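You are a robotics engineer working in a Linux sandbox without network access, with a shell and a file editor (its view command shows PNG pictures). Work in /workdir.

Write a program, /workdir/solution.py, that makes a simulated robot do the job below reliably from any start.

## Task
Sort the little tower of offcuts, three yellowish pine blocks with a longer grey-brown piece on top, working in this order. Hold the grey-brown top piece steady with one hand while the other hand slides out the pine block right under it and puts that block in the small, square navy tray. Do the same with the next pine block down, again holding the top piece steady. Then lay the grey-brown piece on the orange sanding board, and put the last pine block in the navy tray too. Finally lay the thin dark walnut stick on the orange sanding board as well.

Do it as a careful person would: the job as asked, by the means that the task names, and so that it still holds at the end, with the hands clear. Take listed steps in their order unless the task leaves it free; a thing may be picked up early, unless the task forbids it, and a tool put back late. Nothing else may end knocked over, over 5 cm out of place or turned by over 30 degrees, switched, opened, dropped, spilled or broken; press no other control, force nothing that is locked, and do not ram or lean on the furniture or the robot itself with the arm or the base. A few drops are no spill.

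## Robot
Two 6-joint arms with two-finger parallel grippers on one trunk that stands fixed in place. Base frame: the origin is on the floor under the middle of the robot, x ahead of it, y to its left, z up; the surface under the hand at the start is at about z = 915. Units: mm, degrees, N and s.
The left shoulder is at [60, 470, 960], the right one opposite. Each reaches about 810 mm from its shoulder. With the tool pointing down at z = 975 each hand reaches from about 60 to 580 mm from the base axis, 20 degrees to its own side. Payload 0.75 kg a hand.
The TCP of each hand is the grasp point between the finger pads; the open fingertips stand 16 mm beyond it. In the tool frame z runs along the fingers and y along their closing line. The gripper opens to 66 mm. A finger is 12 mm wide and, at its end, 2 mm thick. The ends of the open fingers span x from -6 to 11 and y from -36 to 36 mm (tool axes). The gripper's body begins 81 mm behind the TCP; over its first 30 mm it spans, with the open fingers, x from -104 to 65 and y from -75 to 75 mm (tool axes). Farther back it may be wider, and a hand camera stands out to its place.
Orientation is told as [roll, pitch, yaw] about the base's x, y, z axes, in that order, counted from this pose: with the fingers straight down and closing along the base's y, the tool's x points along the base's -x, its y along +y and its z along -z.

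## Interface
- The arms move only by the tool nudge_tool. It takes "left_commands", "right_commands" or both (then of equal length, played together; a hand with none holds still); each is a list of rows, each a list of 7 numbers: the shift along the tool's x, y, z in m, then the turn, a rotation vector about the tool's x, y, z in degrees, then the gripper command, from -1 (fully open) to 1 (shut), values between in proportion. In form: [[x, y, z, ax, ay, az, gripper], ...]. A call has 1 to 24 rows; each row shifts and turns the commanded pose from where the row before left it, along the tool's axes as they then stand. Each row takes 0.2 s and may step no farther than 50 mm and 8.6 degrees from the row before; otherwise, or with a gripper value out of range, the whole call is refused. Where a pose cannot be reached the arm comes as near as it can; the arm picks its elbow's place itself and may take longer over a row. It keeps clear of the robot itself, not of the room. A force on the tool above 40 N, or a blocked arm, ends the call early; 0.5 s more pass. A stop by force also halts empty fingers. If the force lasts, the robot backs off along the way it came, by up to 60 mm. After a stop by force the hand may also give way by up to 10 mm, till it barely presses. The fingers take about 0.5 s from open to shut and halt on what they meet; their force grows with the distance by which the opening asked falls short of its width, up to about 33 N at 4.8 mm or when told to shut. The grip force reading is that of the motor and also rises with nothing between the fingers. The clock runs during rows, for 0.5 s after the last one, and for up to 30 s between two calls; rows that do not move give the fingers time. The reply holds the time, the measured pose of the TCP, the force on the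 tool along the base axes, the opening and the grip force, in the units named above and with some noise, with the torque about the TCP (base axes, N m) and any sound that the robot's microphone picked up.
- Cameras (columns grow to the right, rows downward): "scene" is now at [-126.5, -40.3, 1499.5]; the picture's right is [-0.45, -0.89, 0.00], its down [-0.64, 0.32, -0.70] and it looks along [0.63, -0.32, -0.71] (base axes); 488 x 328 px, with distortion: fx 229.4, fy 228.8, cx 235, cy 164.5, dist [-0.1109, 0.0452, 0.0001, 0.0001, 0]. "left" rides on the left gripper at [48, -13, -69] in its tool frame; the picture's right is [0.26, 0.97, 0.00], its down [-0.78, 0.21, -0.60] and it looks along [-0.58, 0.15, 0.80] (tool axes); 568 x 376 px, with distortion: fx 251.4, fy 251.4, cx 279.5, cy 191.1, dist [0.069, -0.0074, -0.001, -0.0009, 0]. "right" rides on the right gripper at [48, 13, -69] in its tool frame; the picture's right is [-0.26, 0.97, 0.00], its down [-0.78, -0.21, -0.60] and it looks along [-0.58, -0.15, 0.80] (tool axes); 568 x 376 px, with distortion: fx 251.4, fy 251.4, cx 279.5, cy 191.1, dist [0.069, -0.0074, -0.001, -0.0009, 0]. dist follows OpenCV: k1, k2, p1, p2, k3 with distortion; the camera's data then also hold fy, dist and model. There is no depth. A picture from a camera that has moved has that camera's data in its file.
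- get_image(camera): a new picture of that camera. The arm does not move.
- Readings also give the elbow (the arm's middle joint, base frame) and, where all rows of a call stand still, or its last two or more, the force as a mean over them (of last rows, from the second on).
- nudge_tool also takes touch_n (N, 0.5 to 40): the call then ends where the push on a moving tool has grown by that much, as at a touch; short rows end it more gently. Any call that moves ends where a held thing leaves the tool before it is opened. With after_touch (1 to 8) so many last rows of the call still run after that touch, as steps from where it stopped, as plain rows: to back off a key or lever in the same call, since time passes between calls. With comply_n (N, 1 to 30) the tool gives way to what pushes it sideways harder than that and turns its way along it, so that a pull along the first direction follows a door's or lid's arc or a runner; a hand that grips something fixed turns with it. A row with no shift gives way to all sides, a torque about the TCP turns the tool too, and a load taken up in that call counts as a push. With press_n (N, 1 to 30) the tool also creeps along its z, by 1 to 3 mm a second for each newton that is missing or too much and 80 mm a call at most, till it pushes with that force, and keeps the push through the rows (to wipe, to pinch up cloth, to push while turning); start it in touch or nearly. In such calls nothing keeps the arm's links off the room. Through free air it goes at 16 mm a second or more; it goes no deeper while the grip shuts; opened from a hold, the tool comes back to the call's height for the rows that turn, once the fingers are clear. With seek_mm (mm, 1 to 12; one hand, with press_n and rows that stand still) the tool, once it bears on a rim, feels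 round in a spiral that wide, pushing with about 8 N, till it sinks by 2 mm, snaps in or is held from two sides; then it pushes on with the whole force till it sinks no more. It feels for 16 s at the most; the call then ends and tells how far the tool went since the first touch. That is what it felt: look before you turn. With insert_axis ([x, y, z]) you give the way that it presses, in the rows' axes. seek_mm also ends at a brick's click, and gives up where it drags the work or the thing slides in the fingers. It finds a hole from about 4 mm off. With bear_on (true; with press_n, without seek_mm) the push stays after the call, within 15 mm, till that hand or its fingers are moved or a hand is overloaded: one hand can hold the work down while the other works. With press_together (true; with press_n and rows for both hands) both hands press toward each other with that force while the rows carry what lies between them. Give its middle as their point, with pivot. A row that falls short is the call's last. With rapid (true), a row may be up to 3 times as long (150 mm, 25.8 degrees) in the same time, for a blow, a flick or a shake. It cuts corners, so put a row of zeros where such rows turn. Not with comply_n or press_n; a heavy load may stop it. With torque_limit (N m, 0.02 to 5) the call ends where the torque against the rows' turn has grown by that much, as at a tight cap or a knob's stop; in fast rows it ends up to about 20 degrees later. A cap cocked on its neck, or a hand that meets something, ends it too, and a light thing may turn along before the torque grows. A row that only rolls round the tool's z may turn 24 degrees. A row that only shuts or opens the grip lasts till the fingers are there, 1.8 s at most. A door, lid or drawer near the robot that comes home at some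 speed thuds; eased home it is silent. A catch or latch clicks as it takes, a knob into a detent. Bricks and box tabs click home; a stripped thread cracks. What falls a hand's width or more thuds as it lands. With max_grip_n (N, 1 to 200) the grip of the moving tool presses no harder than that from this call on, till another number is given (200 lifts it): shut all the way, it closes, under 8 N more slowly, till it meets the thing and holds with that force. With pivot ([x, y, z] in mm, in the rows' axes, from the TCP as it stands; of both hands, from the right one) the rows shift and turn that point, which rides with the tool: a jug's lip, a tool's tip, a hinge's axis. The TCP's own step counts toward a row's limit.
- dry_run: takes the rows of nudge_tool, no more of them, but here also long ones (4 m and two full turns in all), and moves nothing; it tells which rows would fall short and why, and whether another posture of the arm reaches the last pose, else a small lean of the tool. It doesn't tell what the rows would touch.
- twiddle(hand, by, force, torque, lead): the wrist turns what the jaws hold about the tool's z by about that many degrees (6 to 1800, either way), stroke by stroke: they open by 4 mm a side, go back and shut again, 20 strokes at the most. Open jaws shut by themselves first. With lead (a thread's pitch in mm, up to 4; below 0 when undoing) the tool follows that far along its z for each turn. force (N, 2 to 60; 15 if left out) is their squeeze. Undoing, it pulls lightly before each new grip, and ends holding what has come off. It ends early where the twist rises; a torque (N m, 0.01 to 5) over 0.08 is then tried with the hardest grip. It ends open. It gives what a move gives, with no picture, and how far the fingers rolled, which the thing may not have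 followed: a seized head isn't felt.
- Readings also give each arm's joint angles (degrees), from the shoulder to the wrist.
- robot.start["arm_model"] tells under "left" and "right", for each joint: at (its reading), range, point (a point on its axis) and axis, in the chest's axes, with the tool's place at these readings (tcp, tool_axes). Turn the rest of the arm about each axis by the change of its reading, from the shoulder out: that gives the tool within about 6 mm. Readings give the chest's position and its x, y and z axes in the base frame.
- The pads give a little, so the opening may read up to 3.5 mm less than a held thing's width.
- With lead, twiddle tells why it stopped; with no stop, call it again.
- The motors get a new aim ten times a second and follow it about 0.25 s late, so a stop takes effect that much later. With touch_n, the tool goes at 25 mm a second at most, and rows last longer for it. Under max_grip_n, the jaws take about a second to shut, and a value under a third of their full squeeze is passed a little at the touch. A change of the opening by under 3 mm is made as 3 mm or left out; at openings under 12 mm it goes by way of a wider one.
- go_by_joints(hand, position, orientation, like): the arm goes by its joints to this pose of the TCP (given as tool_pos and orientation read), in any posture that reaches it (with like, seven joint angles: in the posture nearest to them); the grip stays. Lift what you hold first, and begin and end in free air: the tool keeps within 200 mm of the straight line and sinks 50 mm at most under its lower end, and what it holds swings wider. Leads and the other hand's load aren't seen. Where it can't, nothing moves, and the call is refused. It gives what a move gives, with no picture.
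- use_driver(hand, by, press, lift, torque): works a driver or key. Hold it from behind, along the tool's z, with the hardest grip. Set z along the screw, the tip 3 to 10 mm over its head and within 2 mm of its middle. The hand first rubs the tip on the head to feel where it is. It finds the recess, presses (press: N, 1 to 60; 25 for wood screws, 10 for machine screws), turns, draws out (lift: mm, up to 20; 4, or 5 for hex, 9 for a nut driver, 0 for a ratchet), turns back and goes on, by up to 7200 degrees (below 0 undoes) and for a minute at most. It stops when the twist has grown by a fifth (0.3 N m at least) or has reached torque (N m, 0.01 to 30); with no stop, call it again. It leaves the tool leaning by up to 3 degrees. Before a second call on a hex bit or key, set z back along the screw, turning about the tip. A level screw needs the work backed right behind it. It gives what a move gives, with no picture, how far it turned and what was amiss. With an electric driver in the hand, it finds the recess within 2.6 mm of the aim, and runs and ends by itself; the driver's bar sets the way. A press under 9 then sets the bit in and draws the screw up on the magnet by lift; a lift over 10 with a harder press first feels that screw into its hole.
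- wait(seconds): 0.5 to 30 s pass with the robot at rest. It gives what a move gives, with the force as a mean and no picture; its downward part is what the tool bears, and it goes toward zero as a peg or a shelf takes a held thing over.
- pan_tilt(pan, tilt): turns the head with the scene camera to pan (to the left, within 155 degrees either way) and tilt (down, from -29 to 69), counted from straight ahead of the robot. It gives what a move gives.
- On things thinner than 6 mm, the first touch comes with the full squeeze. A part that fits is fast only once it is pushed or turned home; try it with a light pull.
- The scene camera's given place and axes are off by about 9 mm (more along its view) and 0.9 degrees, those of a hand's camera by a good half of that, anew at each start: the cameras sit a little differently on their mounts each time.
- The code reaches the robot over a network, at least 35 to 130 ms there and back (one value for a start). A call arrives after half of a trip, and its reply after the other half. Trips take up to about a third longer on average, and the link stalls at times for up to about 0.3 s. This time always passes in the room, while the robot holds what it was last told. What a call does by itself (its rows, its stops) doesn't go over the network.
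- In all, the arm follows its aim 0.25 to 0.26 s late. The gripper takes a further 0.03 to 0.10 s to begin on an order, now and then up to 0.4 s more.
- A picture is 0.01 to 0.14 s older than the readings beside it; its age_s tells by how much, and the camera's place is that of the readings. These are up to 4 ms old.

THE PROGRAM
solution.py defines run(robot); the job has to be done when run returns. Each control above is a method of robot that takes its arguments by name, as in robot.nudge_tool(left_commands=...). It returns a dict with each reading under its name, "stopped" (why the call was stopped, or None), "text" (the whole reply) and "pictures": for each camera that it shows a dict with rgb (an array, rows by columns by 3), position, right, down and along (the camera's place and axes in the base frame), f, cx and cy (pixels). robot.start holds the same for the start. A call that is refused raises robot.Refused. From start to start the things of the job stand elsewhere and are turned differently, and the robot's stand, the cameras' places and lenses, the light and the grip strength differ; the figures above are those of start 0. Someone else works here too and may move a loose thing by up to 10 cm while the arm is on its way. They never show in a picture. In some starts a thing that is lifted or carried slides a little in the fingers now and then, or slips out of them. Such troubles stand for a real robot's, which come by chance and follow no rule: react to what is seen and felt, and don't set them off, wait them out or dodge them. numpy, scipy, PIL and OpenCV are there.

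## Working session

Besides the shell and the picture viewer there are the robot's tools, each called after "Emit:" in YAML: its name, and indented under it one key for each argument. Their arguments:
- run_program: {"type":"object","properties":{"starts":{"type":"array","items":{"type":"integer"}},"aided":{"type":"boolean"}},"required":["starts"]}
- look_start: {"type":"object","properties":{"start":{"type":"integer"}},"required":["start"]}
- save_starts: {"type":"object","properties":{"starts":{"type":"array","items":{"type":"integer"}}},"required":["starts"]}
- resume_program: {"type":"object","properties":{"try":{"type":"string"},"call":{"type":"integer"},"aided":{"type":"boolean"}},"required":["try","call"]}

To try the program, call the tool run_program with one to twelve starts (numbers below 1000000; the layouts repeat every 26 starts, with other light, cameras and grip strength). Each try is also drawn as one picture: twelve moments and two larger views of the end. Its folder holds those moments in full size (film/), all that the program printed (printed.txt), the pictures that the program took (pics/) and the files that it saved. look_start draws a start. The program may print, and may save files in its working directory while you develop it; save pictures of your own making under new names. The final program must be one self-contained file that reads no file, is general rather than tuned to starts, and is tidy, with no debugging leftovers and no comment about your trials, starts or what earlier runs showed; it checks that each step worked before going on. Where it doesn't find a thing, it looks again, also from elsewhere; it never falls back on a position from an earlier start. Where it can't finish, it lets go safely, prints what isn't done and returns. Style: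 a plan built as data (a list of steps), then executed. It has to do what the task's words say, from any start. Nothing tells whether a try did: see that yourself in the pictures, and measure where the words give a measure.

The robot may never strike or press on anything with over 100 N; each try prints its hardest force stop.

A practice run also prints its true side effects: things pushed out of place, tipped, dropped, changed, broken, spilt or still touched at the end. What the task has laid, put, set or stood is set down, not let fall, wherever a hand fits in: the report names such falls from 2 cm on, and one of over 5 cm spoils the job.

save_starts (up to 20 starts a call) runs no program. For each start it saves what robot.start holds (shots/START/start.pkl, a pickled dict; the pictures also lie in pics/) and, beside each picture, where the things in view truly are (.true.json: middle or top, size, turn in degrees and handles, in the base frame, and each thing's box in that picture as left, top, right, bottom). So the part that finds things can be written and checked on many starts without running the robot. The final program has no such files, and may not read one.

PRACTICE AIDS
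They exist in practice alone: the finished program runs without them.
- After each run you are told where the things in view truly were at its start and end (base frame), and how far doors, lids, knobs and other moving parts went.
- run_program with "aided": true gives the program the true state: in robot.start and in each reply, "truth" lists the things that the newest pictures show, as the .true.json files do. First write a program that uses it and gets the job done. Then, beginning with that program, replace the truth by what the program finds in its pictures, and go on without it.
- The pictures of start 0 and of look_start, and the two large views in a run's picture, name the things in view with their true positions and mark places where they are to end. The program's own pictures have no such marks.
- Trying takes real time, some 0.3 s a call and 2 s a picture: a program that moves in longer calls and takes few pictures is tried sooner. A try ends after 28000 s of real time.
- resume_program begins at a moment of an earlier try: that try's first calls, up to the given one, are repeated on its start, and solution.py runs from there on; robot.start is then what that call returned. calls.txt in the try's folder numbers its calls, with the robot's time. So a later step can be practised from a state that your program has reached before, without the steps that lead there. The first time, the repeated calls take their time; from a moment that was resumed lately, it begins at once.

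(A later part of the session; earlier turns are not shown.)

```bash
cd /workdir; cat dev/p8*.py dev/p9*.py
```

```text
# -------------------------------------------------------------------- skills

PARKED = {"left": pose((230, 400, 1180), tool_axes(-20, 90)), "right": pose((200, -450, 1180), tool_axes(10, 90))}
HEAD_POSES = [(-8, 45), (-28, 42), (12, 42), (-8, 35)]
SIDESTEPS = np.array([(0, 0, 0), (15, 20, 20), (0, 30, -20), (30, 10, 0)])


class Skills(Planner):
    """Ways to look for things and to handle them. Each raises Trouble if it does not work out."""

    def __init__(self, robot):
        super().__init__(robot)
        self.setbacks = 0

    def is_parked(self, hand):
        return gap(hand.here, PARKED[hand.side])[0] < 40

    def park(self, hand):
        if not hand.held and not self.is_parked(hand):
            hand.travel(PARKED[hand.side])

    def head_views(self):
        """Takes the free hands out of the way, and yields the head in one pose after another."""
        for hand in self.link.arms:
            self.park(hand)
        for pan, tilt in HEAD_POSES:
            self.head.turn_to(pan, tilt)
            yield self.head

    def hand_views(self, place, breadth):
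        """Yields the free hands at one lookout after another, over a place and `breadth` round it."""
        for hand in sorted(self.link.arms, key=lambda hand: np.linalg.norm(place - hand.shoulder)):
            over = pose([*place[:2], BENCH + 140], tool_axes(hand.bearing_to(place), 72))
            for back, leftward in ((0, 0), (0.2, 1), (0.2, -1), (1.2, 0), (-0.8, 0)):
                lookout = backed(over, 110 + back * breadth, 0, leftward * breadth)
                if not hand.held and self.worth(hand, lookout, FULL_OPENING, [], 0) > -10 \
                        and self.clearance(hand, lookout, FULL_OPENING) > 25:
                    self.park(self.other(hand))
                    hand.travel(lookout)
                    hand.fingers(FULL_OPENING)
                    yield hand

    def hover(self, hand, thing, choose, offset, loose=None, trust=0.15):
        """Goes to an offset from the pose that `choose` gives first, and looks; again if that changes things much.

        After each setback it looks from a little elsewhere. Returns the newest choice.
        """
        choice = choose()
        for swing in (25, 25, 60, 60):
            before, goal = thing.place, choice[0]
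            hand.travel(backed(goal, *offset + SIDESTEPS[self.setbacks % len(SIDESTEPS)]))
            self.look(hand, thing, loose, trust)
            choice = choose()
            if np.linalg.norm(thing.place - before) < 20 and gap(goal, choice[0])[1] < swing:
                return choice
        raise Trouble(f"the {thing.name} does not stay put")

    def recheck(self, hand, thing, loose=None):
        before = thing.place
        self.look(hand, thing, loose)
        if np.linalg.norm(thing.place - before) > 12:
            raise Trouble(f"the {thing.name} has moved")

    def close_in(self, hand, thing, grip, offset, within, loose=None):
        """Brings the hand to a grip by way of an offset, and corrects until it is seen to be there."""
        hand.arrive(backed(thing.pose @ grip, *offset), 2)
        self.recheck(hand, thing, loose)
        for _ in range(4):
            hand.arrive(thing.pose @ grip, 0.7 * within)
            self.recheck(hand, thing, loose)
            distance, angle = gap(hand.here, thing.pose @ grip)
            if distance < within and angle < 2:
                return
        if distance > 2 * within + self.setbacks / 2:
            raise Trouble(f"the {hand.side} hand does not get to the {thing.name}")

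    def clasp(self, hand, thing):
        hand.fingers(0)
        if not -4.5 < hand.width - thing.size[1] < 2.5:
            raise Trouble(f"the {hand.side} hand has closed to {hand.width} mm, not on the {thing.name}")
        hand.fallback = thing.pose
        hand.take(thing, thing.pose)

    def carry(self, hand, T, step=4.0):
        """Moves the held thing straight to the pose T."""
        hand.move(T @ inverse(hand.in_hand), step, free=False)

    def release(self, hand, host, floor):
        """Opens the fingers a little from a thing that now lies flat on a floor of the given height."""
        thing, hand.held = hand.held, None
        thing.put_at(flat_pose(*thing.place[:2], floor + thing.size[2] / 2, yaw_of(thing.pose)), host)
        thing.fallen = not host and floor > BENCH
        self.loosen(thing, 0, thing.spread(3, 3))
        if host is self.tray:
            self.loosen(host, 1, host.spread(2, 1))
        hand.fingers(thing.size[1] + RELEASE_GAP)

    def withdraw(self, hand):
        """Draws empty fingers away from whatever they are at."""
        if not hand.held and hand.lowest(hand.here) < hand.SAFE_HEIGHT - 15:
            hand.fingers(hand.width + RELEASE_GAP)
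            back = 0 if self.tray.covers(hand.here[:3, 3]) else 35
            hand.move(backed(hand.here, back, 25), 6, free=False)

    def pick(self, hand, thing, host):
        """Takes hold of a thing in a way that suits the host where it is to go."""
        def choose():
            grip, opening = self.choose_grip(hand, thing, host)
            return thing.pose @ grip, grip, opening

        if thing.host in (self.tray, self.board):
            self.cast_adrift(thing, thing.pose)
        hand.fingers(FULL_OPENING)
        _, grip, opening = self.hover(hand, thing, choose, (45, 65, 0))
        hand.fingers(opening)
        self.close_in(hand, thing, grip, (15, 25), 1.6)
        self.clasp(hand, thing)

    def lay(self, hand, host):
        """Sets the held thing down on a host, and sees that it lies there."""
        thing, rise = hand.held, max(t.top for t in self.pile(host)) - BENCH

        def choose():
            _, goal, drop = self.choose_spot(hand, thing, inverse(hand.in_hand), host)
            if goal is None:
                self.set_down(hand)
                raise Trouble(f"the {thing.name} has to be gripped anew to go on the {host.name}")
            return goal, drop

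        goal, drop = self.hover(hand, host, choose, (90, rise + 40, 80 if hand is self.left else -45))
        spot = inverse(host.pose) @ goal @ hand.in_hand
        hand.arrive(backed(goal, 0, rise + 15), 2, 3)
        self.recheck(hand, host)
        goal = host.pose @ spot @ inverse(hand.in_hand)
        hand.arrive(backed(goal, 0, rise + 15), 1.5, 4)
        hand.arrive(backed(goal, 0, drop + 10), 2, 3)
        if hand.touch_down(goal, 5 - 1.2 * drop) > 30:
            raise Trouble(f"something keeps the {thing.name} from going down on the {host.name}")
        self.release(hand, host, (host.pose @ spot)[2, 3] - thing.size[2] / 2)
        hand.move(backed(hand.here, 0, rise + 15), 8)
        hand.fingers(FULL_OPENING)
        for offset in ((40, 30, 0), (20, 10, 40), (0, 0, -80)):
            hand.arrive(backed(hand.here, *offset), 4)
            fit = self.glimpse(hand, host, {thing: (5, 5, 2, 3, 3, 5)})
            if fit and fit.quality[thing] > 0.4 and self.rests_on(thing, host):
                return
        self.cast_adrift(thing, thing.pose)
        self.lost.append(thing)
        raise Trouble(f"the {thing.name} is not seen on the {host.name}")

    def set_down(self, hand):
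        """Puts the held thing back, on whatever now lies under the place that it was taken from."""
        thing, place = hand.held, hand.fallback[:3, 3]
        floor = self.floor_under(thing, place)
        goal = flat_pose(*place[:2], floor + thing.size[2] / 2, yaw_of(hand.fallback)) @ inverse(hand.in_hand)
        if gap(hand.here, goal)[0] > 60:
            hand.travel(backed(goal, 25, 35))
        hand.arrive(backed(goal, 0, 8), 2)
        hand.touch_down(goal, 5)
        self.release(hand, None, floor)
        self.withdraw(hand)

    def rests_on(self, thing, host):
        if host is self.tray:
            middle = apply(inverse(host.pose), thing.place)
            return host.shape.within(middle) > 5 and middle[2] < TrayShape.RIM + 5
        corners = apply(inverse(host.pose) @ thing.pose, thing.shape.points)
        return np.all(np.abs(corners[:, :2]) < host.size[:2] / 2) and tilt_of(thing.pose) < 9

    def cast_adrift(self, thing, T):
        """Notes that a thing is only thought to lie somewhere near the pose T, on who knows what."""
        thing.put_at(T)
        thing.fallen = True
        self.loosen(thing, 0, thing.spread(9, 8))

    def note_fall(self, hand):
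        thing, hand.held = hand.held, None
        level = self.floor_under(thing, thing.place) + thing.size[2] / 2
        self.cast_adrift(thing, flat_pose(*thing.place[:2], level, yaw_of(thing.pose)))
        self.lost.append(thing)

    def find(self, thing):
        """Searches round the place where a thing was thought to be. What has fallen is looked for closely first."""
        near = thing.place
        views = [self.head_views(), self.hand_views(near, 110)]
        if self.survey([thing], itertools.chain(*views[::-1] if thing.fallen else views), near, 220):
            print(f"The {thing.name} has not turned up elsewhere.")
        if thing.fallen:
            self.lodge(thing)

    def lodge(self, thing):
        """Settles what a fallen thing has come to lie on."""
        floor = self.floor_under(thing, thing.place)
        if tilt_of(thing.pose) < 8 and abs(thing.place[2] - thing.size[2] / 2 - floor) < 5:
            thing.put_at(flat_pose(*thing.place[:2], floor + thing.size[2] / 2, yaw_of(thing.pose)))
            thing.fallen = floor > BENCH
            self.loosen(thing, 0, (5, 5, 0, 0, 0, 3))
        for host in (self.tray, self.board):
            if self.rests_on(thing, host):
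                thing.put_at(thing.pose, host)
                thing.fallen = False

    def push_tray(self, way, distance):
        """Slides the tray along one of its axes, with shut fingertips against the inside of its wall."""
        hand, tray = self.left, self.tray

        def choose():
            options = []
            for dip, out in itertools.product(range(45, 81, 5), range(56, 20, -2)):
                axes = tool_axes(hand.bearing_to(tray.place), dip)
                start = pose(tray.place + way * out + [0, 0, TrayShape.RIM - 13] - axes @ TIP_LOW, axes)
                strain = max(0, hand.stretch(start) - 580, hand.stretch(shifted(start, way * distance)) - 580)
                options.append((0.1 * (56 - out) + 0.03 * (80 - dip) + 0.2 * strain, start))
            return [best_of(options, lambda T: min(3 * self.clearance(hand, T, 0) - 4, AMPLE))[1]]

        hand.fingers(FULL_OPENING)
        start, = self.hover(hand, tray, choose, (110, 50, 0))
        before = tray.place
        hand.fingers(0)
        hand.arrive(backed(start, 0, 30), 2)
        hand.arrive(start, 1.5)
        hand.move(shifted(start, way * (distance + 4)), 2.5, free=False)
        hand.relax()
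        tray.put_at(shifted(tray.pose, way * ((hand.here - start)[:3, 3] @ way - 4)))
        self.loosen(tray, 1, tray.spread(4, 5))
        hand.move(shifted(hand.here, [0, 0, 45] - 8 * way), 6)
        hand.move(backed(hand.here, 110, 10))
        hand.fingers(FULL_OPENING)
        self.look(hand, tray)
        return tray.place - before

# --------------------------------------------------------------------- steps

PLAIN_BACKDROPS = [(420, 200), (470, 120), (370, 280)]
NIP_OPENING, NIP_DIPS, NIP_PULL = 46, (25, 28, 31), 32
TIPS_OVER = 40
HELD_SPREAD, SLID_SPREAD = (2.5, 2.5, 2, 1, 1.5, 2), (4, 2.5, 0, 0, 0, 4)


class Job(Skills):
    """The steps of the plan, each after the check that tells whether it is done.

    The right hand holds the grey-brown piece and serves the board; the left slides the blocks out
    and serves the tray. The tower's x points from the left hand's end to the right hand's.
    """

    def __init__(self, robot):
        super().__init__(robot)
        self.ready, self.sliding, self.tray_shift = False, None, np.zeros(3)

    def is_ready(self):
        return self.ready

    def get_ready(self):
        for hand, sign in ((self.left, 1), (self.right, -1)):
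            hand.calibrate([pose((x, y * sign, 1070), tool_axes(-20 * sign, 90)) for x, y in PLAIN_BACKDROPS])
            self.park(hand)
        views = itertools.chain(self.head_views(), self.hand_views(WORK_MIDDLE, 170))
        for thing in self.survey([self.bottom, self.tray, self.board, self.stick], views):
            raise Trouble(f"the {thing.name} is nowhere to be seen")
        for thing, back, trust in ((self.bottom, 110, 0.15), (self.tray, 90, 0)):
            def over():
                return [pose([*thing.place[:2], BENCH + 120], tool_axes(self.left.bearing_to(thing.place), 55))]

            self.hover(self.left, thing, over, (back, 0, 0), trust=trust)
        self.ready = True

    def drawn(self, block):
        """How far a block has been drawn from its place in the tower."""
        return -apply(inverse(self.bottom.pose), block.place)[0]

    def in_tower(self, block):
        return block.host is self.bottom or block is self.sliding

    def room_by_tray(self, shift):
        """How near the left hand would come to the shifted tray, as it draws at the lower of the two blocks."""
        grip = grip_pose(self.middle, 0, NIP_DIPS[0], -self.middle.size[0] / 2, 3)
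        points = apply(self.seats[self.middle] @ grip, np.vstack(hand_skin("left", NIP_OPENING + 4)))
        points = np.vstack([points - [back, 0, 0] for back in (-5, 15, 35)])
        return self.tray.shape.clearance(apply(inverse(shifted(self.tray.pose, shift)) @ self.bottom.pose, points)).min()

    def tray_axis(self, way):
        """The direction along the tray's walls that is nearest to `way`."""
        return max([*self.tray.pose[:3, :2].T, *-self.tray.pose[:3, :2].T], key=lambda axis: axis @ way)

    def has_room(self, block):
        return not self.in_tower(block) or block.holder or self.room_by_tray(0) > 2.5

    def make_room(self, block):
        way = self.tray_axis(self.bottom.pose[:3, 1])
        distance = next((d for d in range(5, 100, 2) if self.room_by_tray(way * d) > 7), 100)
        self.tray_shift += self.push_tray(way, distance)

    def tray_is_back(self):
        return np.linalg.norm(self.tray_shift) < 36

    def bring_tray_back(self):
        self.park(self.right)
        way = self.tray_axis(-self.tray_shift)
        self.tray_shift += self.push_tray(way, -self.tray_shift @ way - 27)

    def hold_pose(self):
        """Where the grey-brown piece is held: just clear of its seat, and a little higher at its free end."""
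        T = self.bottom.pose @ self.seats[self.grey] @ pose((7, 0, 5), turn("y", 2.5))
        return T if self.right.in_hand[2, 0] < 0 else T @ flat_pose(0, 0, 0, 180)

    def hold_error(self):
        ends = np.outer([-0.5, 0.5], self.grey.size * [1, 0, 0])
        return np.linalg.norm(apply(self.grey.pose, ends) - apply(self.hold_pose(), ends), axis=1).max()

    def is_steadied(self, block):
        return block.host is self.tray or (self.grey.holder and (not self.in_tower(block) or self.hold_error() < 6))

    def steady(self, block):
        hand = self.right
        if not hand.held:
            self.park(self.left)
            self.pick(hand, self.grey, self.board)
            self.carry(hand, shifted(self.grey.pose, (0, 0, 4)), 2)
        if self.hold_error() > 30:
            hand.travel(backed(self.hold_pose() @ inverse(hand.in_hand), 0, 20))
        for _ in range(3):
            hand.arrive(self.hold_pose() @ inverse(hand.in_hand))
            self.glimpse(hand, self.bottom)
            if self.hold_error() < 2.2:
                break
        hand.fallback = self.hold_pose()

    def pulled(self, block, distance, lift=0.0):
        return self.bottom.pose @ shifted(self.seats[block], (-distance, 0, lift))

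    def grip_end(self, block, choose, offset, within):
        """Takes a block in the tower by its end, with the grip that `choose` gives."""
        hand, loose = self.left, {self.grey: HELD_SPREAD}
        if self.setbacks or self.drawn(block) > 3:
            loose[block] = SLID_SPREAD
        if gap(hand.here, block.pose @ choose())[0] < 50:
            self.look(hand, block, loose)
            hand.move(backed(block.pose @ choose(), 30, 25))
        else:
            hand.fingers(NIP_OPENING)
            self.hover(hand, block, lambda: [block.pose @ choose()], (55, 65, 0), loose)
        if self.hold_error() > 3.5:
            self.steady(block)
        self.close_in(hand, block, choose(), offset, within, loose)
        self.clasp(hand, block)
        self.sliding = block
        self.carry(hand, shifted(block.pose, (0, 0, 2.5)), 2)

    def let_go_in_tower(self):
        block, self.sliding = self.sliding, None
        self.release(self.left, self.bottom, self.pulled(block, 0)[2, 3] - block.size[2] / 2)

    def stands_out(self, block):
        return not self.in_tower(block) or self.drawn(block) > NIP_PULL - 10

    def nip(self, block):
        """Draws a block by its very end, till it stands out far enough for a firm grip."""
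        hand = self.left
        self.grip_end(block, lambda: self.end_grip(block, NIP_DIPS, 0, -10)[0], (18, 18), 1.2)
        self.carry(hand, self.pulled(block, NIP_PULL, 2.5))
        self.carry(hand, self.pulled(block, NIP_PULL), 2)
        self.let_go_in_tower()
        hand.fingers(NIP_OPENING + 4)
        hand.move(backed(hand.here, 18, 14), 6)
        self.look(hand, block, {self.grey: HELD_SPREAD, block: SLID_SPREAD})

    def is_out(self, block):
        return not self.in_tower(block)

    def slide_out(self, block):
        """Slides a block right out, and sets it on the bench, where it can be gripped as the tray needs it."""
        hand, clear = self.left, 56 + block.size[0] / 2
        if not hand.held:
            self.grip_end(block, lambda: self.end_grip(block, (50,), 0.12, 1)[0], (14, 14), 1.5)
        hand.fallback = self.pulled(block, clear)
        self.carry(hand, self.pulled(block, clear, 2.5), 6)
        self.glimpse(hand, self.bottom, {self.grey: HELD_SPREAD})
        self.sliding = None
        self.set_down(hand)

    def lies_on(self, thing, host):
        return thing.host is host

    def put(self, thing, host):
        hand = self.left if host is self.tray else self.right
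        self.park(self.other(hand))
        if hand.held is not thing:
            self.pick(hand, thing, host)
            hand.move(backed(hand.here, 5, 15), 5, free=False)
            hand.move(backed(hand.here, 25, 35), 10)
        self.lay(hand, host)

    def hands_are_clear(self):
        return all(self.is_parked(hand) and not hand.held for hand in self.link.arms)

    def clear_hands(self):
        for hand in self.link.arms:
            if hand.held:
                self.set_down(hand)
            self.park(hand)

    def take_stock(self):
        """After a setback: notes what has slipped, and draws the empty hands back."""
        self.link.do("wait", seconds=1)
        if self.sliding and self.drawn(self.sliding) < TIPS_OVER:
            self.let_go_in_tower()
        for hand in self.link.arms:
            if hand.emptied:
                self.note_fall(hand)
        if not self.left.held:
            self.sliding = None
        for hand in self.link.arms:
            self.withdraw(hand)


# ---------------------------------------------------------------------- plan

Step = collections.namedtuple("Step", "purpose is_done skill arguments", defaults=[()])
MOST_SETBACKS = 14


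def plan(job):
    steps = [Step("find the things", job.is_ready, job.get_ready)]
    for block in (job.top, job.middle):
        steps += [
            Step(f"make room to reach the {block.name}", job.has_room, job.make_room, (block,)),
            Step(f"hold the grey-brown piece over the {block.name}", job.is_steadied, job.steady, (block,)),
            Step(f"ease the {block.name} forward", job.stands_out, job.nip, (block,)),
            Step(f"slide the {block.name} out", job.is_out, job.slide_out, (block,)),
            Step(f"put the {block.name} in the tray", job.lies_on, job.put, (block, job.tray)),
        ]
    return steps + [
        Step("lay the grey-brown piece on the board", job.lies_on, job.put, (job.grey, job.board)),
        Step("have the tray near its own place", job.tray_is_back, job.bring_tray_back),
        Step("put the bottom pine block in the tray", job.lies_on, job.put, (job.bottom, job.tray)),
        Step("lay the walnut stick on the board", job.lies_on, job.put, (job.stick, job.board)),
        Step("take the hands away", job.hands_are_clear, job.clear_hands),
    ]


def execute(job, steps):
    """Does those steps that are not done yet, in their order, and checks each."""
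    while job.lost:
        job.find(job.lost[-1])
        job.lost.pop()
    for step in steps:
        if not step.is_done(*step.arguments):
            step.skill(*step.arguments)
            if not step.is_done(*step.arguments):
                raise Trouble(f"it did not work to {step.purpose}")


def give_up(job, steps):
    """Tells what is left, sets down what is held, and takes the hands away."""
    left = [step.purpose for step in steps[:-1] if not job.ready or not step.is_done(*step.arguments)]
    print("Not done:", "; ".join(left or [steps[-1].purpose]))
    for _ in range(3):
        try:
            job.take_stock()
            return job.clear_hands()
        except Trouble as trouble:
            print(f"While letting go: {trouble}.")


def run(robot):
    job = Job(robot)
    steps = plan(job)
    while job.setbacks <= MOST_SETBACKS:
        try:
            if job.setbacks:
                job.take_stock()
            execute(job, steps)
            return print("The job is done.")
        except Trouble as trouble:
            print(f"Setback: {trouble}.")
            job.setbacks += 1
    give_up(job, steps)
```

```bash
cd /workdir; cat dev/debug.py; cat sh.py; cat dev/replay.py; ls runs/017_start0 | head -20; ls runs/017_start0 | wc -l
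```

```text
# ---- development only
import os as _os, pickle as _pk, time as _tm, traceback as _tb
np.set_printoptions(precision=1, suppress=True, linewidth=200)
_S = dict(f=None, job=None, calls=0, pics=0, truth=[], pic=None, rec=[], depth=0)
def _log(*a):
    if _S['f'] is None: _S['f'] = open('log.txt', 'w')
    j = _S['job']
    print('[%d %.0fs]' % (_S['calls'], j.link.readings['time'] if j else 0), *a, file=_S['f'], flush=True)
def _ps(T):
    a = ahead(T)
    return '%s h%.1f d%.1f r%.1f' % (T[:3, 3], np.degrees(np.arctan2(a[1], a[0])), np.degrees(np.arcsin(-T[2, 2])), np.degrees(np.arcsin(T[2, 1])))
_do = Link.do
def _do2(self, control, **k):
    why = _do(self, control, **k); _S['calls'] += 1
    if why: _log('STOP', control, why, '|', self.readings.get('text', '')[:0])
    for key in self.readings:
        if 'sound' in key or 'heard' in key: _log('SOUND', key, self.readings[key])
    side = k.get('hand') or ('left' if 'left_commands' in k else 'right' if 'right_commands' in k else None)
    if side:
        h = getattr(_S['job'], side)
        if h.aim is not None: _S.setdefault('j', []).append(dict(call=_S['calls'], side=side, q=h.joints(h.read), aim=h.joints(h.aim), way=h.way.copy(), learned=h.learned.copy(), rows=len(k.get(side + '_commands', [])), held=bool(h.held), both={s: self.readings[s + '_joint angles'] for s in ('left', 'right')}))
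        if _S.get('g') is None: _S['g'] = open('moves.txt', 'w')
        print(_S['calls'], self.readings['time'], side, control, len(k.get(side + '_commands', [])), _ps(h.here), 'aim-read', None if h.aim is None else h.aim[:3, 3] - h.read[:3, 3], 'w', h.width, 'F', self.readings[side + '_contact_force'], file=_S['g'], flush=True)
    return why
Link.do = _do2
def _pic2(self, camera):
    r = self.robot.get_image(camera=camera); _S['calls'] += 1; _S['pics'] += 1
    _S['truth'] = r.get('truth', []); _S['pic'] = r['pictures'][camera]
    return r['pictures'][camera]
Link.picture = _pic2
def _true(th):
    name = {'grey': 'grey offcut', 'pine': 'pine offcut', 'orange': 'orange sanding board', 'walnut': 'short walnut trim', 'navy': 'small navy tray'}[th.colour]
    for t in _S['truth']:
        if t['name'] == name and 'centre' in t and (th.colour != 'pine' or sorted(np.round(t['size'])) == sorted(th.size)):
            p = np.array(t.get('centre', t.get('top')), float)
            return p, t.get('yaw', np.nan)
def _errs(things):
    out = []
    for th in things:
        t = _true(th)
        if t is not None and (th.host or th).rest is not None:
            out.append('%s%s y%.1f' % (th.name[:3], th.place - t[0], wrap(yaw_of(th.pose) - t[1], 180)))
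    return ' '.join(out)
def _draw(fit, text):
    v = fit.view
    im = (255 * (v.rgb.clip(0, 255) / 255.) ** 0.7).astype('uint8')[:, :, ::-1].copy()
    im = cv2.resize(im, None, fx=1.5, fy=1.5, interpolation=cv2.INTER_CUBIC)
    try:
        sk, pr = fit.sketch(5)
        if len(sk.points):
            px = pr(fit.change[None])[0]; off, st = v.edges(px, sk.normals, 2)
            for p, g in zip(px, (np.abs(off) < 1.3) & (st > .4)):
                cv2.circle(im, (int((p[0] + .5) * 1.5), int((p[1] + .5) * 1.5)), 1, (0, 255, 0) if g else (0, 0, 255), -1)
    except Exception as e: text += ' ERR'
    cv2.putText(im, '%d %s %.2f' % (_S['calls'], text, fit.overall), (4, 22), 0, 0.8, (0, 255, 255), 2)
    _S['n'] = _S.get('n', 0) + 1
    cv2.imwrite('fit_%03d_%03d.jpg' % (_S['calls'], _S['n']), im, [cv2.IMWRITE_JPEG_QUALITY, 88])
_run = Fit.run
def _run2(self, *a, **k):
    _run(self, *a, **k); _S['fits'] = _S.get('fits', []) + [self]
    return self
Fit.run = _run2
def _state(j):
    return copy.deepcopy(dict(things={t.name: (t.rest, t.host and t.host.name, t.holder and t.holder.side, t.size, t.fallen) for t in j.things},
                hands={h.side: (h.mount, h.flaws, h.last_posture, h.held and h.held.name, h.tints) for h in (j.left, j.right)}, head=(j.head.flaws, j.head.posture, j.head.last_posture),
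                readings={k: v for k, v in j.link.readings.items() if k.startswith(('left_', 'right_'))}, doubt=j.doubt))
_look = World.glimpse
def _look2(self, hand, thing, loose=None, *a, **k):
    before, st, t0 = hand.here, _state(self), _tm.process_time(); _S['fits'] = []
    fit = None
    try:
        fit = _look(self, hand, thing, loose, *a, **k)
        return fit
    finally:
        _S['rec'].append(dict(call=_S['calls'], state=st, side=hand.side, thing=thing.name, loose={t.name: s for t, s in (loose or {}).items()}, pic={k: v for k, v in _S['pic'].items() if k != 'rgb'}, truth=_S['truth']))
        f = fit or (_S['fits'][-1] if _S['fits'] else None)
        if f:
            _log(' look', hand.side[0], thing.name, 'FAILED' if fit is None else '', 'n%d q%.2f s%.2f' % (len(_S['fits']), f.overall, f.standing), ' '.join('%s%.2f/%d' % (t.name[:3], q, f.shown[t]) for t, q in f.quality.items()),
                 'corr %.1f %.1f' % gap(before, hand.here), '| err', _errs(list(dict.fromkeys([next(iter(g)) for g in f.groups] + ([hand.held] if hand.held else [])))))
            _draw(f, hand.side[0] + ' ' + thing.name)
World.glimpse = _look2
_lah = World.look_at_held
def _lah2(self, hand, view):
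    before, held = hand.in_hand.copy(), hand.held; n = len(_S.get('fits', []))
    try: return _lah(self, hand, view)
    finally:
        if hand.held:
            d = inverse(before) @ hand.in_hand
            _log('   held', held.name, ['%.2f' % f.overall for f in _S['fits'][n:]], 'moved', d[:3, 3], rotvec(d[:3, :3]), 'w', hand.width)
World.look_at_held = _lah2
def _wrap(cls, name, after=None):
    old = getattr(cls, name)
    def new(self, *a, **k):
        words = [getattr(x, 'name', getattr(x, 'side', '')) for x in a]
        if after is None: _log('==', name, *words)
        try: r = old(self, *a, **k)
        except Trouble as e:
            if not getattr(e, 'told', 0): _log('TROUBLE in', name, *words, ':', e); e.told = 1
            raise
        if after: _log(' ', name, *words, after(self, r, *a))
        return r
    setattr(cls, name, new)
for _n in ('get_ready', 'make_room', 'steady', 'nip', 'slide_out', 'put', 'pick', 'lay', 'set_down', 'take_stock', 'find', 'bring_tray_back', 'clear_hands', 'note_fall'):
    if hasattr(Job, _n): _wrap(Job, _n)
_wrap(World, 'survey', lambda s, r, *a: _errs(s.things))
_wrap(Job, 'push_tray', lambda s, r, w, d: 'asked %s x %.0f got %s yaw %.0f room %.1f' % (w, d, r, yaw_of(s.tray.pose), s.room_by_tray(0)))
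_wrap(Job, 'lodge', lambda s, r, t: '%s tilt %.0f host %s fallen %s size %s' % (t.place, tilt_of(t.pose), t.host and t.host.name, t.fallen, t.size))
_spot = World.spot
def _spot2(self, viewer, view, thing, near, radius):
    _S['fits'] = []; st = _state(self)
    r = _spot(self, viewer, view, thing, near, radius)
    _S['rec'].append(dict(call=_S['calls'], state=st, side=viewer.side, thing=thing.name, loose={}, near=near, radius=radius, pic={k: v for k, v in _S['pic'].items() if k != 'rgb'}, truth=_S['truth']))
    _log('  spot', viewer.side, thing.name, r, thing.place if r else '', '%.0f' % yaw_of(thing.pose) if r else '', ['%.2f/%.2f' % (f.overall, f.merit) for f in sorted(_S['fits'], key=lambda f: -f.overall * f.merit)[:4]])
    if _S['fits'] and self.ready: _draw(max(_S['fits'], key=lambda f: f.overall * f.merit), 'spot ' + thing.name)
    return r
World.spot = _spot2
_wrap(Hand, 'calibrate', lambda s, r, *a: (s.side, s.mount[:3, 3] - MOUNTS[s.side][:3, 3]))
_wrap(Hand, 'touch_down', lambda s, r, goal, b: 'above goal %s beyond %.1f' % (s.here[:3, 3] - goal[:3, 3], b))
_wrap(Job, 'clasp', lambda s, r, h, t: 'w %.1f hand %s' % (h.width, _ps(h.here)))
_wrap(Job, 'close_in', lambda s, r, h, t, g, *a: 'off %s %s' % (h.here[:3, 3] - (t.pose @ g)[:3, 3], rotvec(h.here[:3, :3] @ (t.pose @ g)[:3, :3].T)))
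_wrap(Planner, 'choose_grip', lambda s, r, h, t, *a: 'open %.0f %s' % (r[1], _ps(t.pose @ r[0])))
_cs = Planner.choose_spot
def _cs2(self, hand, thing, grip, host, good_enough=None):
    if good_enough is not None: return _cs(self, hand, thing, grip, host, good_enough)
    r = _cs(self, hand, thing, grip, host); _log('  spot worth %.1f' % r[0], None if r[1] is None else _ps(r[1]), 'drop', r[2]); return r
Planner.choose_spot = _cs2
_init = World.__init__
def _init2(self, robot):
    _init(self, robot); _S['job'] = self
World.__init__ = _init2
_main = run
def run(robot):
    try: _main(robot)
    except Exception:
        _log(_tb.format_exc()); raise
    finally:
        _log('END pics', _S['pics']); _pk.dump(_S['rec'], open('rec.pkl', 'wb')); _pk.dump(_S.get('j'), open('joints.pkl', 'wb'))
import sys,glob,cv2,numpy as np
sys.path.insert(0,'/workdir/dev');from sheet import sheet
run=glob.glob('/workdir/runs/%s'%sys.argv[1]);assert len(run)==1,run
fs=[f for c in sys.argv[2:] for f in sorted(glob.glob(run[0]+'/fit_%03d_*.jpg'%int(c)))]
cols=1 if len(fs)==1 else 2 if len(fs)<=4 else 3
sheet([cv2.imread(f) for f in fs],cols,'/workdir/v/s.png',{1:1,2:0.8,3:0.6}[cols])
exec(open('/workdir/dev/ld.py').read())
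import json
from PIL import Image
class Rb:
    start={s+k:v for s in('left','right') for k,v in(('_tool_pos',[0,0,0]),('_orientation',[0,0,0]),('_width',66))}
def recs(run):
    d=glob.glob('/workdir/runs/%s'%run); assert len(d)==1,d
    out=pickle.load(open(d[0]+'/rec.pkl','rb'))
    for r in out: r['dir']=d[0]
    return out
def rgb_of(d,call):
    calls=[int(l.split()[0]) for l in open(d+'/calls.txt') if 'get_image' in l]
    files=sorted((f for f in glob.glob(d+'/pics/*.png') if not os.path.basename(f).startswith('000')),key=lambda f:int(os.path.basename(f).split('_')[0]))
    assert len(calls)==len(files),(len(calls),len(files))
    return np.array(Image.open(files[max(i for i,c in enumerate(calls) if c<=call)]).convert('RGB'))
def restore(r):
    j=Job(Rb()); by={t.name:t for t in j.things}; st=r['state']
    st=copy.deepcopy(st); j.link.readings=dict(st['readings']); j.doubt=st['doubt']
    for n,(rest,host,holder,size,fallen) in st['things'].items():
        t=by[n]; t.rest,t.host,t.holder=rest,by.get(host),holder and getattr(j,holder)
        t.fallen=fallen
        if (size!=t.size).any(): t.size=size;t.shape=block(size)
    for s,(mount,flaws,at,held,*more) in st['hands'].items():
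        h=getattr(j,s); h.tints=more[0] if more else []; h.mount,h.flaws,h.last_posture,h.held=mount,flaws,at,by.get(held)
    j.head.flaws,j.head.posture,j.head.last_posture=st['head']
    pic=dict(r['pic']); pic['rgb']=rgb_of(r['dir'],r['call'])
    j.link.picture=lambda cam:pic
    return j,getattr(j,r['side'].replace('scene','head')),by[r['thing']],{by[n]:s for n,s in r['loose'].items()}
def rec(run,call): return [r for r in recs(run) if r['call']==call][0]
FULL=(0,0,568,376)
calls.txt
film
film.png
fit_013_001.jpg
fit_016_002.jpg
fit_022_003.jpg
fit_026_004.jpg
fit_030_005.jpg
fit_036_006.jpg
fit_042_007.jpg
fit_045_008.jpg
fit_049_009.jpg
fit_057_010.jpg
fit_058_011.jpg
fit_062_012.jpg
fit_065_013.jpg
fit_069_014.jpg
fit_082_015.jpg
fit_086_016.jpg
fit_089_017.jpg
78
```

```bash
cd /workdir; grep -n -A28 "#### FAKE" runs/017_start0/log.txt | cut -c1-230 | head -70
```

```text
50:[93 153s] #### FAKE SLIP ['slip', 'top', 'lay:lef:nav', 0] [371.2  87.7 989.9]
51-[95 155s] TROUBLE in lay left navy tray : the top pine block has slipped from the left hand
52-[95 155s] == take_stock
53-[96 157s] == note_fall left
54-[96 157s] == find top pine block
55-[100 163s]   spot left top pine block True [371.3  81.6 924.9] -93 ['0.97/0.67', '0.97/0.67', '0.97/0.67', '0.97/0.67']
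56-[100 163s]   survey     bot[-1.3  0.3 -0. ] y0.1 mid[-1.3  0.3  0.5] y0.1 top[ 1.3 -1.4 -4.1] y-1.0 gre[-1.3  2.   0.5] y-0.3 nav[-1.3  2.1  0.5] y-0.1 san[-1.4 -0.1  0. ] y89.9 wal[-3.3 -2.2  0. ] y-0.2
57-[100 163s]   lodge top pine block [371.3  81.6 924. ] tilt 0 host None fallen False size [100.  30.  18.]
58-[100 163s] == put top pine block navy tray
59-[100 163s] == pick left top pine block navy tray
60-[101 169s]   choose_grip left top pine block navy tray open 66 [371.5  83.9 942.9] h-93.0 d55.0 r0.0
61-[104 180s]  look l top pine block  n5 q0.75 s0.88 top0.75/79 corr 1.0 0.1 | err top[-1.6  2.3 -5. ] y-0.2
62-[104 180s]   choose_grip left top pine block navy tray open 66 [368.5  87.7 942.9] h-92.2 d55.0 r0.0
63-[108 191s]  look l top pine block FAILED n4 q0.51 s0.54 top0.51/151 corr 0.3 0.0 | err top[-1.6  2.3 -5. ] y-0.2
64-[108 191s] TROUBLE in close_in left top pine block    : the left camera does not show the top pine block where it should be
65-[108 191s] == take_stock
66-[111 199s] == find top pine block
67-[115 205s]   spot scene top pine block True [372.   87.6 924. ] -96 ['0.98/1.05', '0.98/1.05', '0.98/1.05', '0.98/1.05']
68-[115 205s]   survey     bot[-1.2  0.2 -0. ] y0.1 mid[-1.2  0.2  0.5] y0.1 top[ 2.   4.6 -5. ] y-3.9 gre[-1.3  1.8  0.5] y-0.3 nav[-1.1  2.   0.5] y-0.1 san[-1.4 -0.3  0. ] y89.8 wal[-3.4 -2.4  0. ] y-0.3
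69-[115 205s] == put top pine block navy tray
70-[115 205s] == pick left top pine block navy tray
71-[116 208s]   choose_grip left top pine block navy tray open 66 [372.2  89.9 942.9] h-95.9 d55.0 r0.0
72-[119 219s]  look l top pine block  n1 q0.87 s1.09 top0.87/75 corr 0.8 0.1 | err top[ 0.4  3.  -5. ] y-1.4
73-[119 219s]   choose_grip left top pine block navy tray open 66 [370.6  88.4 942.9] h-93.4 d55.0 r0.0
74-[123 230s]  look l top pine block FAILED n4 q0.54 s0.57 top0.54/147 corr 0.3 0.0 | err top[ 0.4  3.  -5. ] y-1.4
75-[123 230s] TROUBLE in close_in left top pine block    : the left camera does not show the top pine block where it should be
76-[123 230s] == take_stock
77-[126 238s] == find top pine block
78-[130 244s]   spot scene top pine block True [370.6  86.7 924. ] -95 ['0.98/1.04', '0.98/1.04', '0.98/1.04', '0.38/0.36']
```

```bash
cd /workdir; python sh.py 017_start0 100 104 108 115
```

```text
(no output)
```

View /workdir/v/s.png

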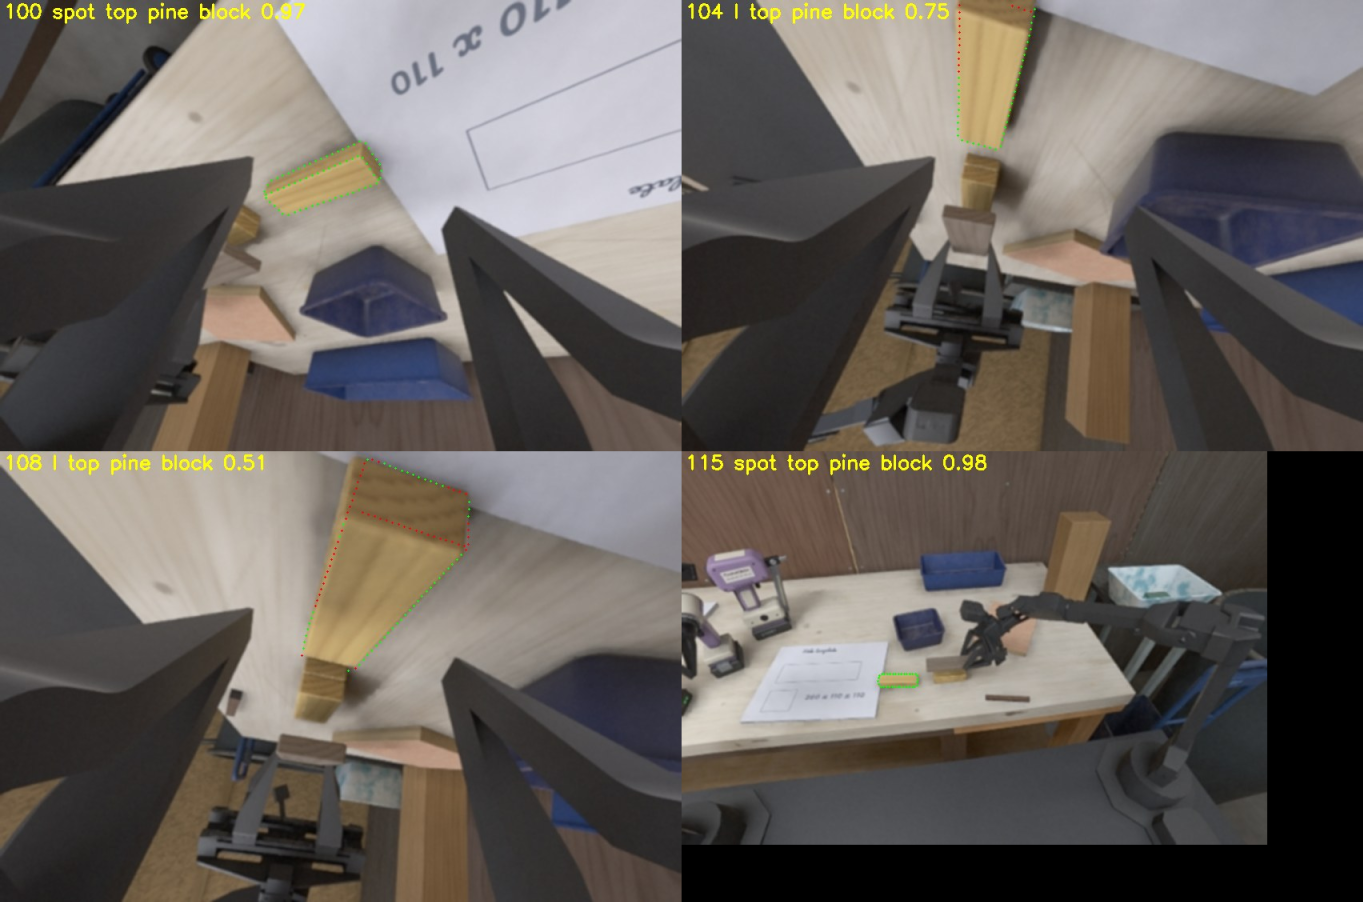

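```bash
cd /workdir; grep -n -B8 -A40 "#### FAKE SLIP" runs/017_start1/log.txt | cut -c1-200 | head -64; grep -c . runs/017_start1/log.txt; cat runs/017_start1/printed.txt | head -30
```

```text
16-[27 50s]  look r grey-brown piece  n1 q0.87 s1.01 bot0.96/5 mid0.90/3 top0.95/4 gre0.87/184 corr 2.0 0.4 | err bot[ 2.6 -4.1  0. ] y0.2
17-[31 54s]  look r grey-brown piece  n1 q0.82 s0.90 bot0.95/27 mid0.96/5 top0.91/7 gre0.79/219 corr 0.5 0.2 | err bot[ 2.7 -3.8  0. ] y0.2
18-[31 54s]   close_in right grey-brown piece    off [ 0.1 -0.2 -0.9] [ 0.3 -0.3 -0.1]
19-[32 56s]   clasp right grey-brown piece w 38.9 hand [373.   12.  977.7] h90.2 d49.7 r-0.4
20-[39 63s]    held grey-brown piece ['0.76', '0.40', '0.45'] moved [ 0.  -0.1  0.1] [-0.3  0.1  0.2] w 38.9
21-[39 63s]  look r bottom pine block  n4 q0.97 s1.05 bot0.97/32 mid0.94/5 top1.00/1 corr 0.2 0.1 | err bot[ 2.7 -3.8  0. ] y0.2 gre[ 2.5 -3.4  1. ] y0.5
22-[39 63s] == nip top pine block
23-[45 75s]  look l top pine block  n1 q0.92 s1.09 bot0.00/0 mid0.91/3 top0.88/36 gre0.94/56 corr 7.0 1.9 | err bot[ 2.9 -3.8  0. ] y0.1 gre[ 2.4 -3.9 -0.4] y0.2
24:[47 80s] #### FAKE SLIP ['slip', 'grey', 'nip:top close_in:lef:top', 0] [373.1  38.2 970.7]
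25-[51 83s]  look l top pine block  n1 q0.90 s0.98 bot0.95/34 mid0.79/12 top0.86/40 gre0.91/62 corr 0.4 0.2 | err bot[ 2.7 -4.1  0. ] y0.1 gre[ 3.  -4.9  0.5] y0.3
26-[57 90s]  look l top pine block  n1 q0.79 s0.86 bot0.95/40 mid0.90/14 top0.61/49 gre0.79/65 corr 0.4 0.1 | err bot[ 2.8 -4.1  0. ] y0.2 gre[ 3.4 -4.5  0.7] y0.3
27-[57 90s]   close_in left top pine block     off [ 0.7 -0.4 -0.2] [ 0.2 -0.   0.2]
28-[58 92s] TROUBLE in clasp left top pine block : the left hand has closed to 35.5 mm, not on the top pine block
29-[58 92s] == take_stock
30-[61 97s] == make_room top pine block
31-[66 106s]  look l navy tray  n1 q0.91 s1.08 nav0.91/125 corr 1.8 0.1 | err nav[ 2.7 -2.7  0.5] y0.3
32-[77 126s]  look l navy tray  n1 q0.91 s1.10 nav0.91/133 corr 0.1 0.1 | err nav[ 2.5 -2.2  0.5] y0.7
33-[77 126s]   push_tray   asked [ 1.   0.2 -0. ] x 11 got [ 8.8  1.5 -0. ] yaw -166 room 6.4
34-[77 126s] == nip top pine block
35-[81 134s]  look l top pine block  n1 q0.90 s1.13 bot0.00/0 mid0.00/0 gre0.90/66 top0.94/7 corr 1.4 0.1 | err bot[ 2.8 -4.   0. ] y0.2 gre[ 3.1 -4.7 -0.1] y0.4 top[ 2.8 -4.  -0. ] y0.2
36-[81 134s] == steady top pine block
37-[85 138s]    held grey-brown piece ['0.81', '0.81', '0.76'] moved [-0.9 -0.   0.8] [-0.3  0.2  0.2] w 38.9
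38-[85 138s]  look r bottom pine block  n4 q0.91 s0.97 bot0.93/11 mid0.97/5 top0.79/4 corr 0.5 0.0 | err bot[ 2.8 -3.9  0. ] y0.2 gre[ 2.9 -4.5  0.2] y0.4
39-[88 143s]  look l top pine block  n1 q0.88 s0.98 bot0.94/35 mid0.81/7 gre0.85/73 top0.89/43 corr 0.7 0.1 | err bot[ 2.9 -3.8  0. ] y0.2 gre[ 2.9 -4.8  0.4] y0.2 top[ 2.6 -3.1 -0. ] y0.8
40-[92 148s]  look l top pine block  n1 q0.84 s0.91 bot0.94/39 mid0.89/14 gre0.73/75 top0.93/49 corr 0.1 0.1 | err bot[ 2.9 -3.9  0. ] y0.3 gre[ 2.9 -4.6  0.8] y0.3 top[ 2.4 -2.5 -0. ] y0.5
41-[92 148s]   close_in left top pine block     off [ 0.2 -0.6  0.1] [ 0.4  0.  -0.1]
42-[93 149s]   clasp left top pine block w 29.0 hand [371.8 107.5 953.2] h-89.7 d25.3 r-0.1
43-[100 158s]  look l top pine block  n1 q0.88 s0.98 bot0.85/25 mid0.55/6 gre0.90/44 top0.94/42 corr 0.3 0.1 | err bot[ 3.  -3.9  0. ] y0.3 gre[ 2.8 -4.3  0.2] y0.3 top[ 2.4 -3.4 -0. ] y0.8
44-[100 158s] == slide_out top pine block
45-[101 158s]  look l top pine block  n1 q0.88 s0.99 bot0.86/25 mid0.77/9 gre0.87/45 top0.94/42 corr 0.1 0.0 | err bot[ 3.  -3.9  0. ] y0.3 gre[ 2.8 -4.1  0.2] y0.3 top[ 2.4 -3.9 -0. ] y0.4
46-[105 164s]  look l top pine block  n1 q0.86 s0.93 bot0.92/5 mid0.74/4 gre0.91/68 top0.78/55 corr 0.9 0.2 | err bot[ 3.  -3.8  0. ] y0.3 gre[ 2.7 -4.6  0.7] y0.3 top[ 2.4 -4.  -0. ] y0.1
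47-[108 167s]  look l top pine block  n1 q0.81 s0.87 bot0.97/23 mid0.54/5 gre0.75/78 top0.84/74 corr 0.4 0.1 | err bot[ 3. -4.  0.] y0.3 gre[ 2.7 -3.9  1. ] y0.3 top[ 2.9 -4.3 -0. ] y0.6
48-[108 167s]   close_in left top pine block     off [-1.1 -0.3  0.9] [-0.2 -0.2 -0.6]
49-[109 169s]   clasp left top pine block w 29.0 hand [373.8 114.7 961.8] h-89.8 d49.7 r0.5
50-[112 174s]    held top pine block ['0.84', '0.83', '0.82'] moved [-0.4  0.2  1.1] [-0.2 -0.4  0.8] w 29.0
51-[112 174s]  look l bottom pine block  n4 q0.78 s0.82 bot0.00/0 mid0.00/0 gre0.78/35 corr 0.5 0.1 | err bot[ 3.1 -4.1  0. ] y0.3 gre[ 2.8 -2.8  1.1] y0.2 top[ 2.3 -3.3  1.1] y-0.0
52-[112 174s] == set_down left
53-[116 180s]   touch_down   above goal [ 0.8 -0.5  0.9] beyond 5.0
54-[119 185s] == put top pine block navy tray
55-[119 185s] == pick left top pine block navy tray
56-[120 186s]   choose_grip left top pine block navy tray open 66 [373.4 149.1 942.9] h-89.4 d70.0 r0.0
57-[124 195s]  look l top pine block  n1 q0.89 s1.08 top0.89/98 corr 0.8 0.1 | err top[ 2.4 -3.3  0. ] y0.1
58-[124 195s]   choose_grip left top pine block navy tray open 66 [373.5 149.3 942.9] h-88.9 d70.0 r0.0
59-[128 204s]  look l top pine block  n1 q0.94 s1.08 top0.94/136 corr 0.6 0.1 | err top[ 2.5 -3.2  0. ] y0.1
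60-[131 207s]  look l top pine block  n1 q0.92 s1.01 top0.92/141 corr 0.7 0.2 | err top[ 2.3 -3.1  0. ] y0.0
61-[131 207s]   close_in left top pine block    off [ 0.7  0.3 -1.1] [-0.2 -0.  -0. ]
62-[132 208s]   clasp left top pine block w 29.0 hand [374.1 149.9 941.7] h-89.0 d69.8 r0.0
63-[134 212s] == lay left navy tray
64-[134 212s]   spot worth 4.4 [531.5 127.1 944.7] h-24.1 d69.8 r0.0 drop 5
265
Setback: the left hand has closed to 35.5 mm, not on the top pine block.
Setback: the middle pine block has moved.
Setback: it did not work to hold the grey-brown piece over the middle pine block.
Setback: the left camera does not show the middle pine block where it should be.
Setback: the left camera does not show the middle pine block where it should be.
Setback: the middle pine block has moved.
Setback: the middle pine block has moved.
Setback: the middle pine block has moved.
Setback: the middle pine block has moved.
Setback: the middle pine block has moved.
Setback: the left camera does not show the middle pine block where it should be.
Setback: the left camera does not show the middle pine block where it should be.
Setback: the left camera does not show the middle pine block where it should be.
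Setback: the left camera does not show the middle pine block where it should be.
Setback: the left camera does not show the middle pine block where it should be.
Not done: ease the middle pine block forward; slide the middle pine block out; put the middle pine block in the tray; lay the grey-brown piece on the board; have the tray near its own place; put the bottom pine block in the tray; lay the walnut stick on the board
```

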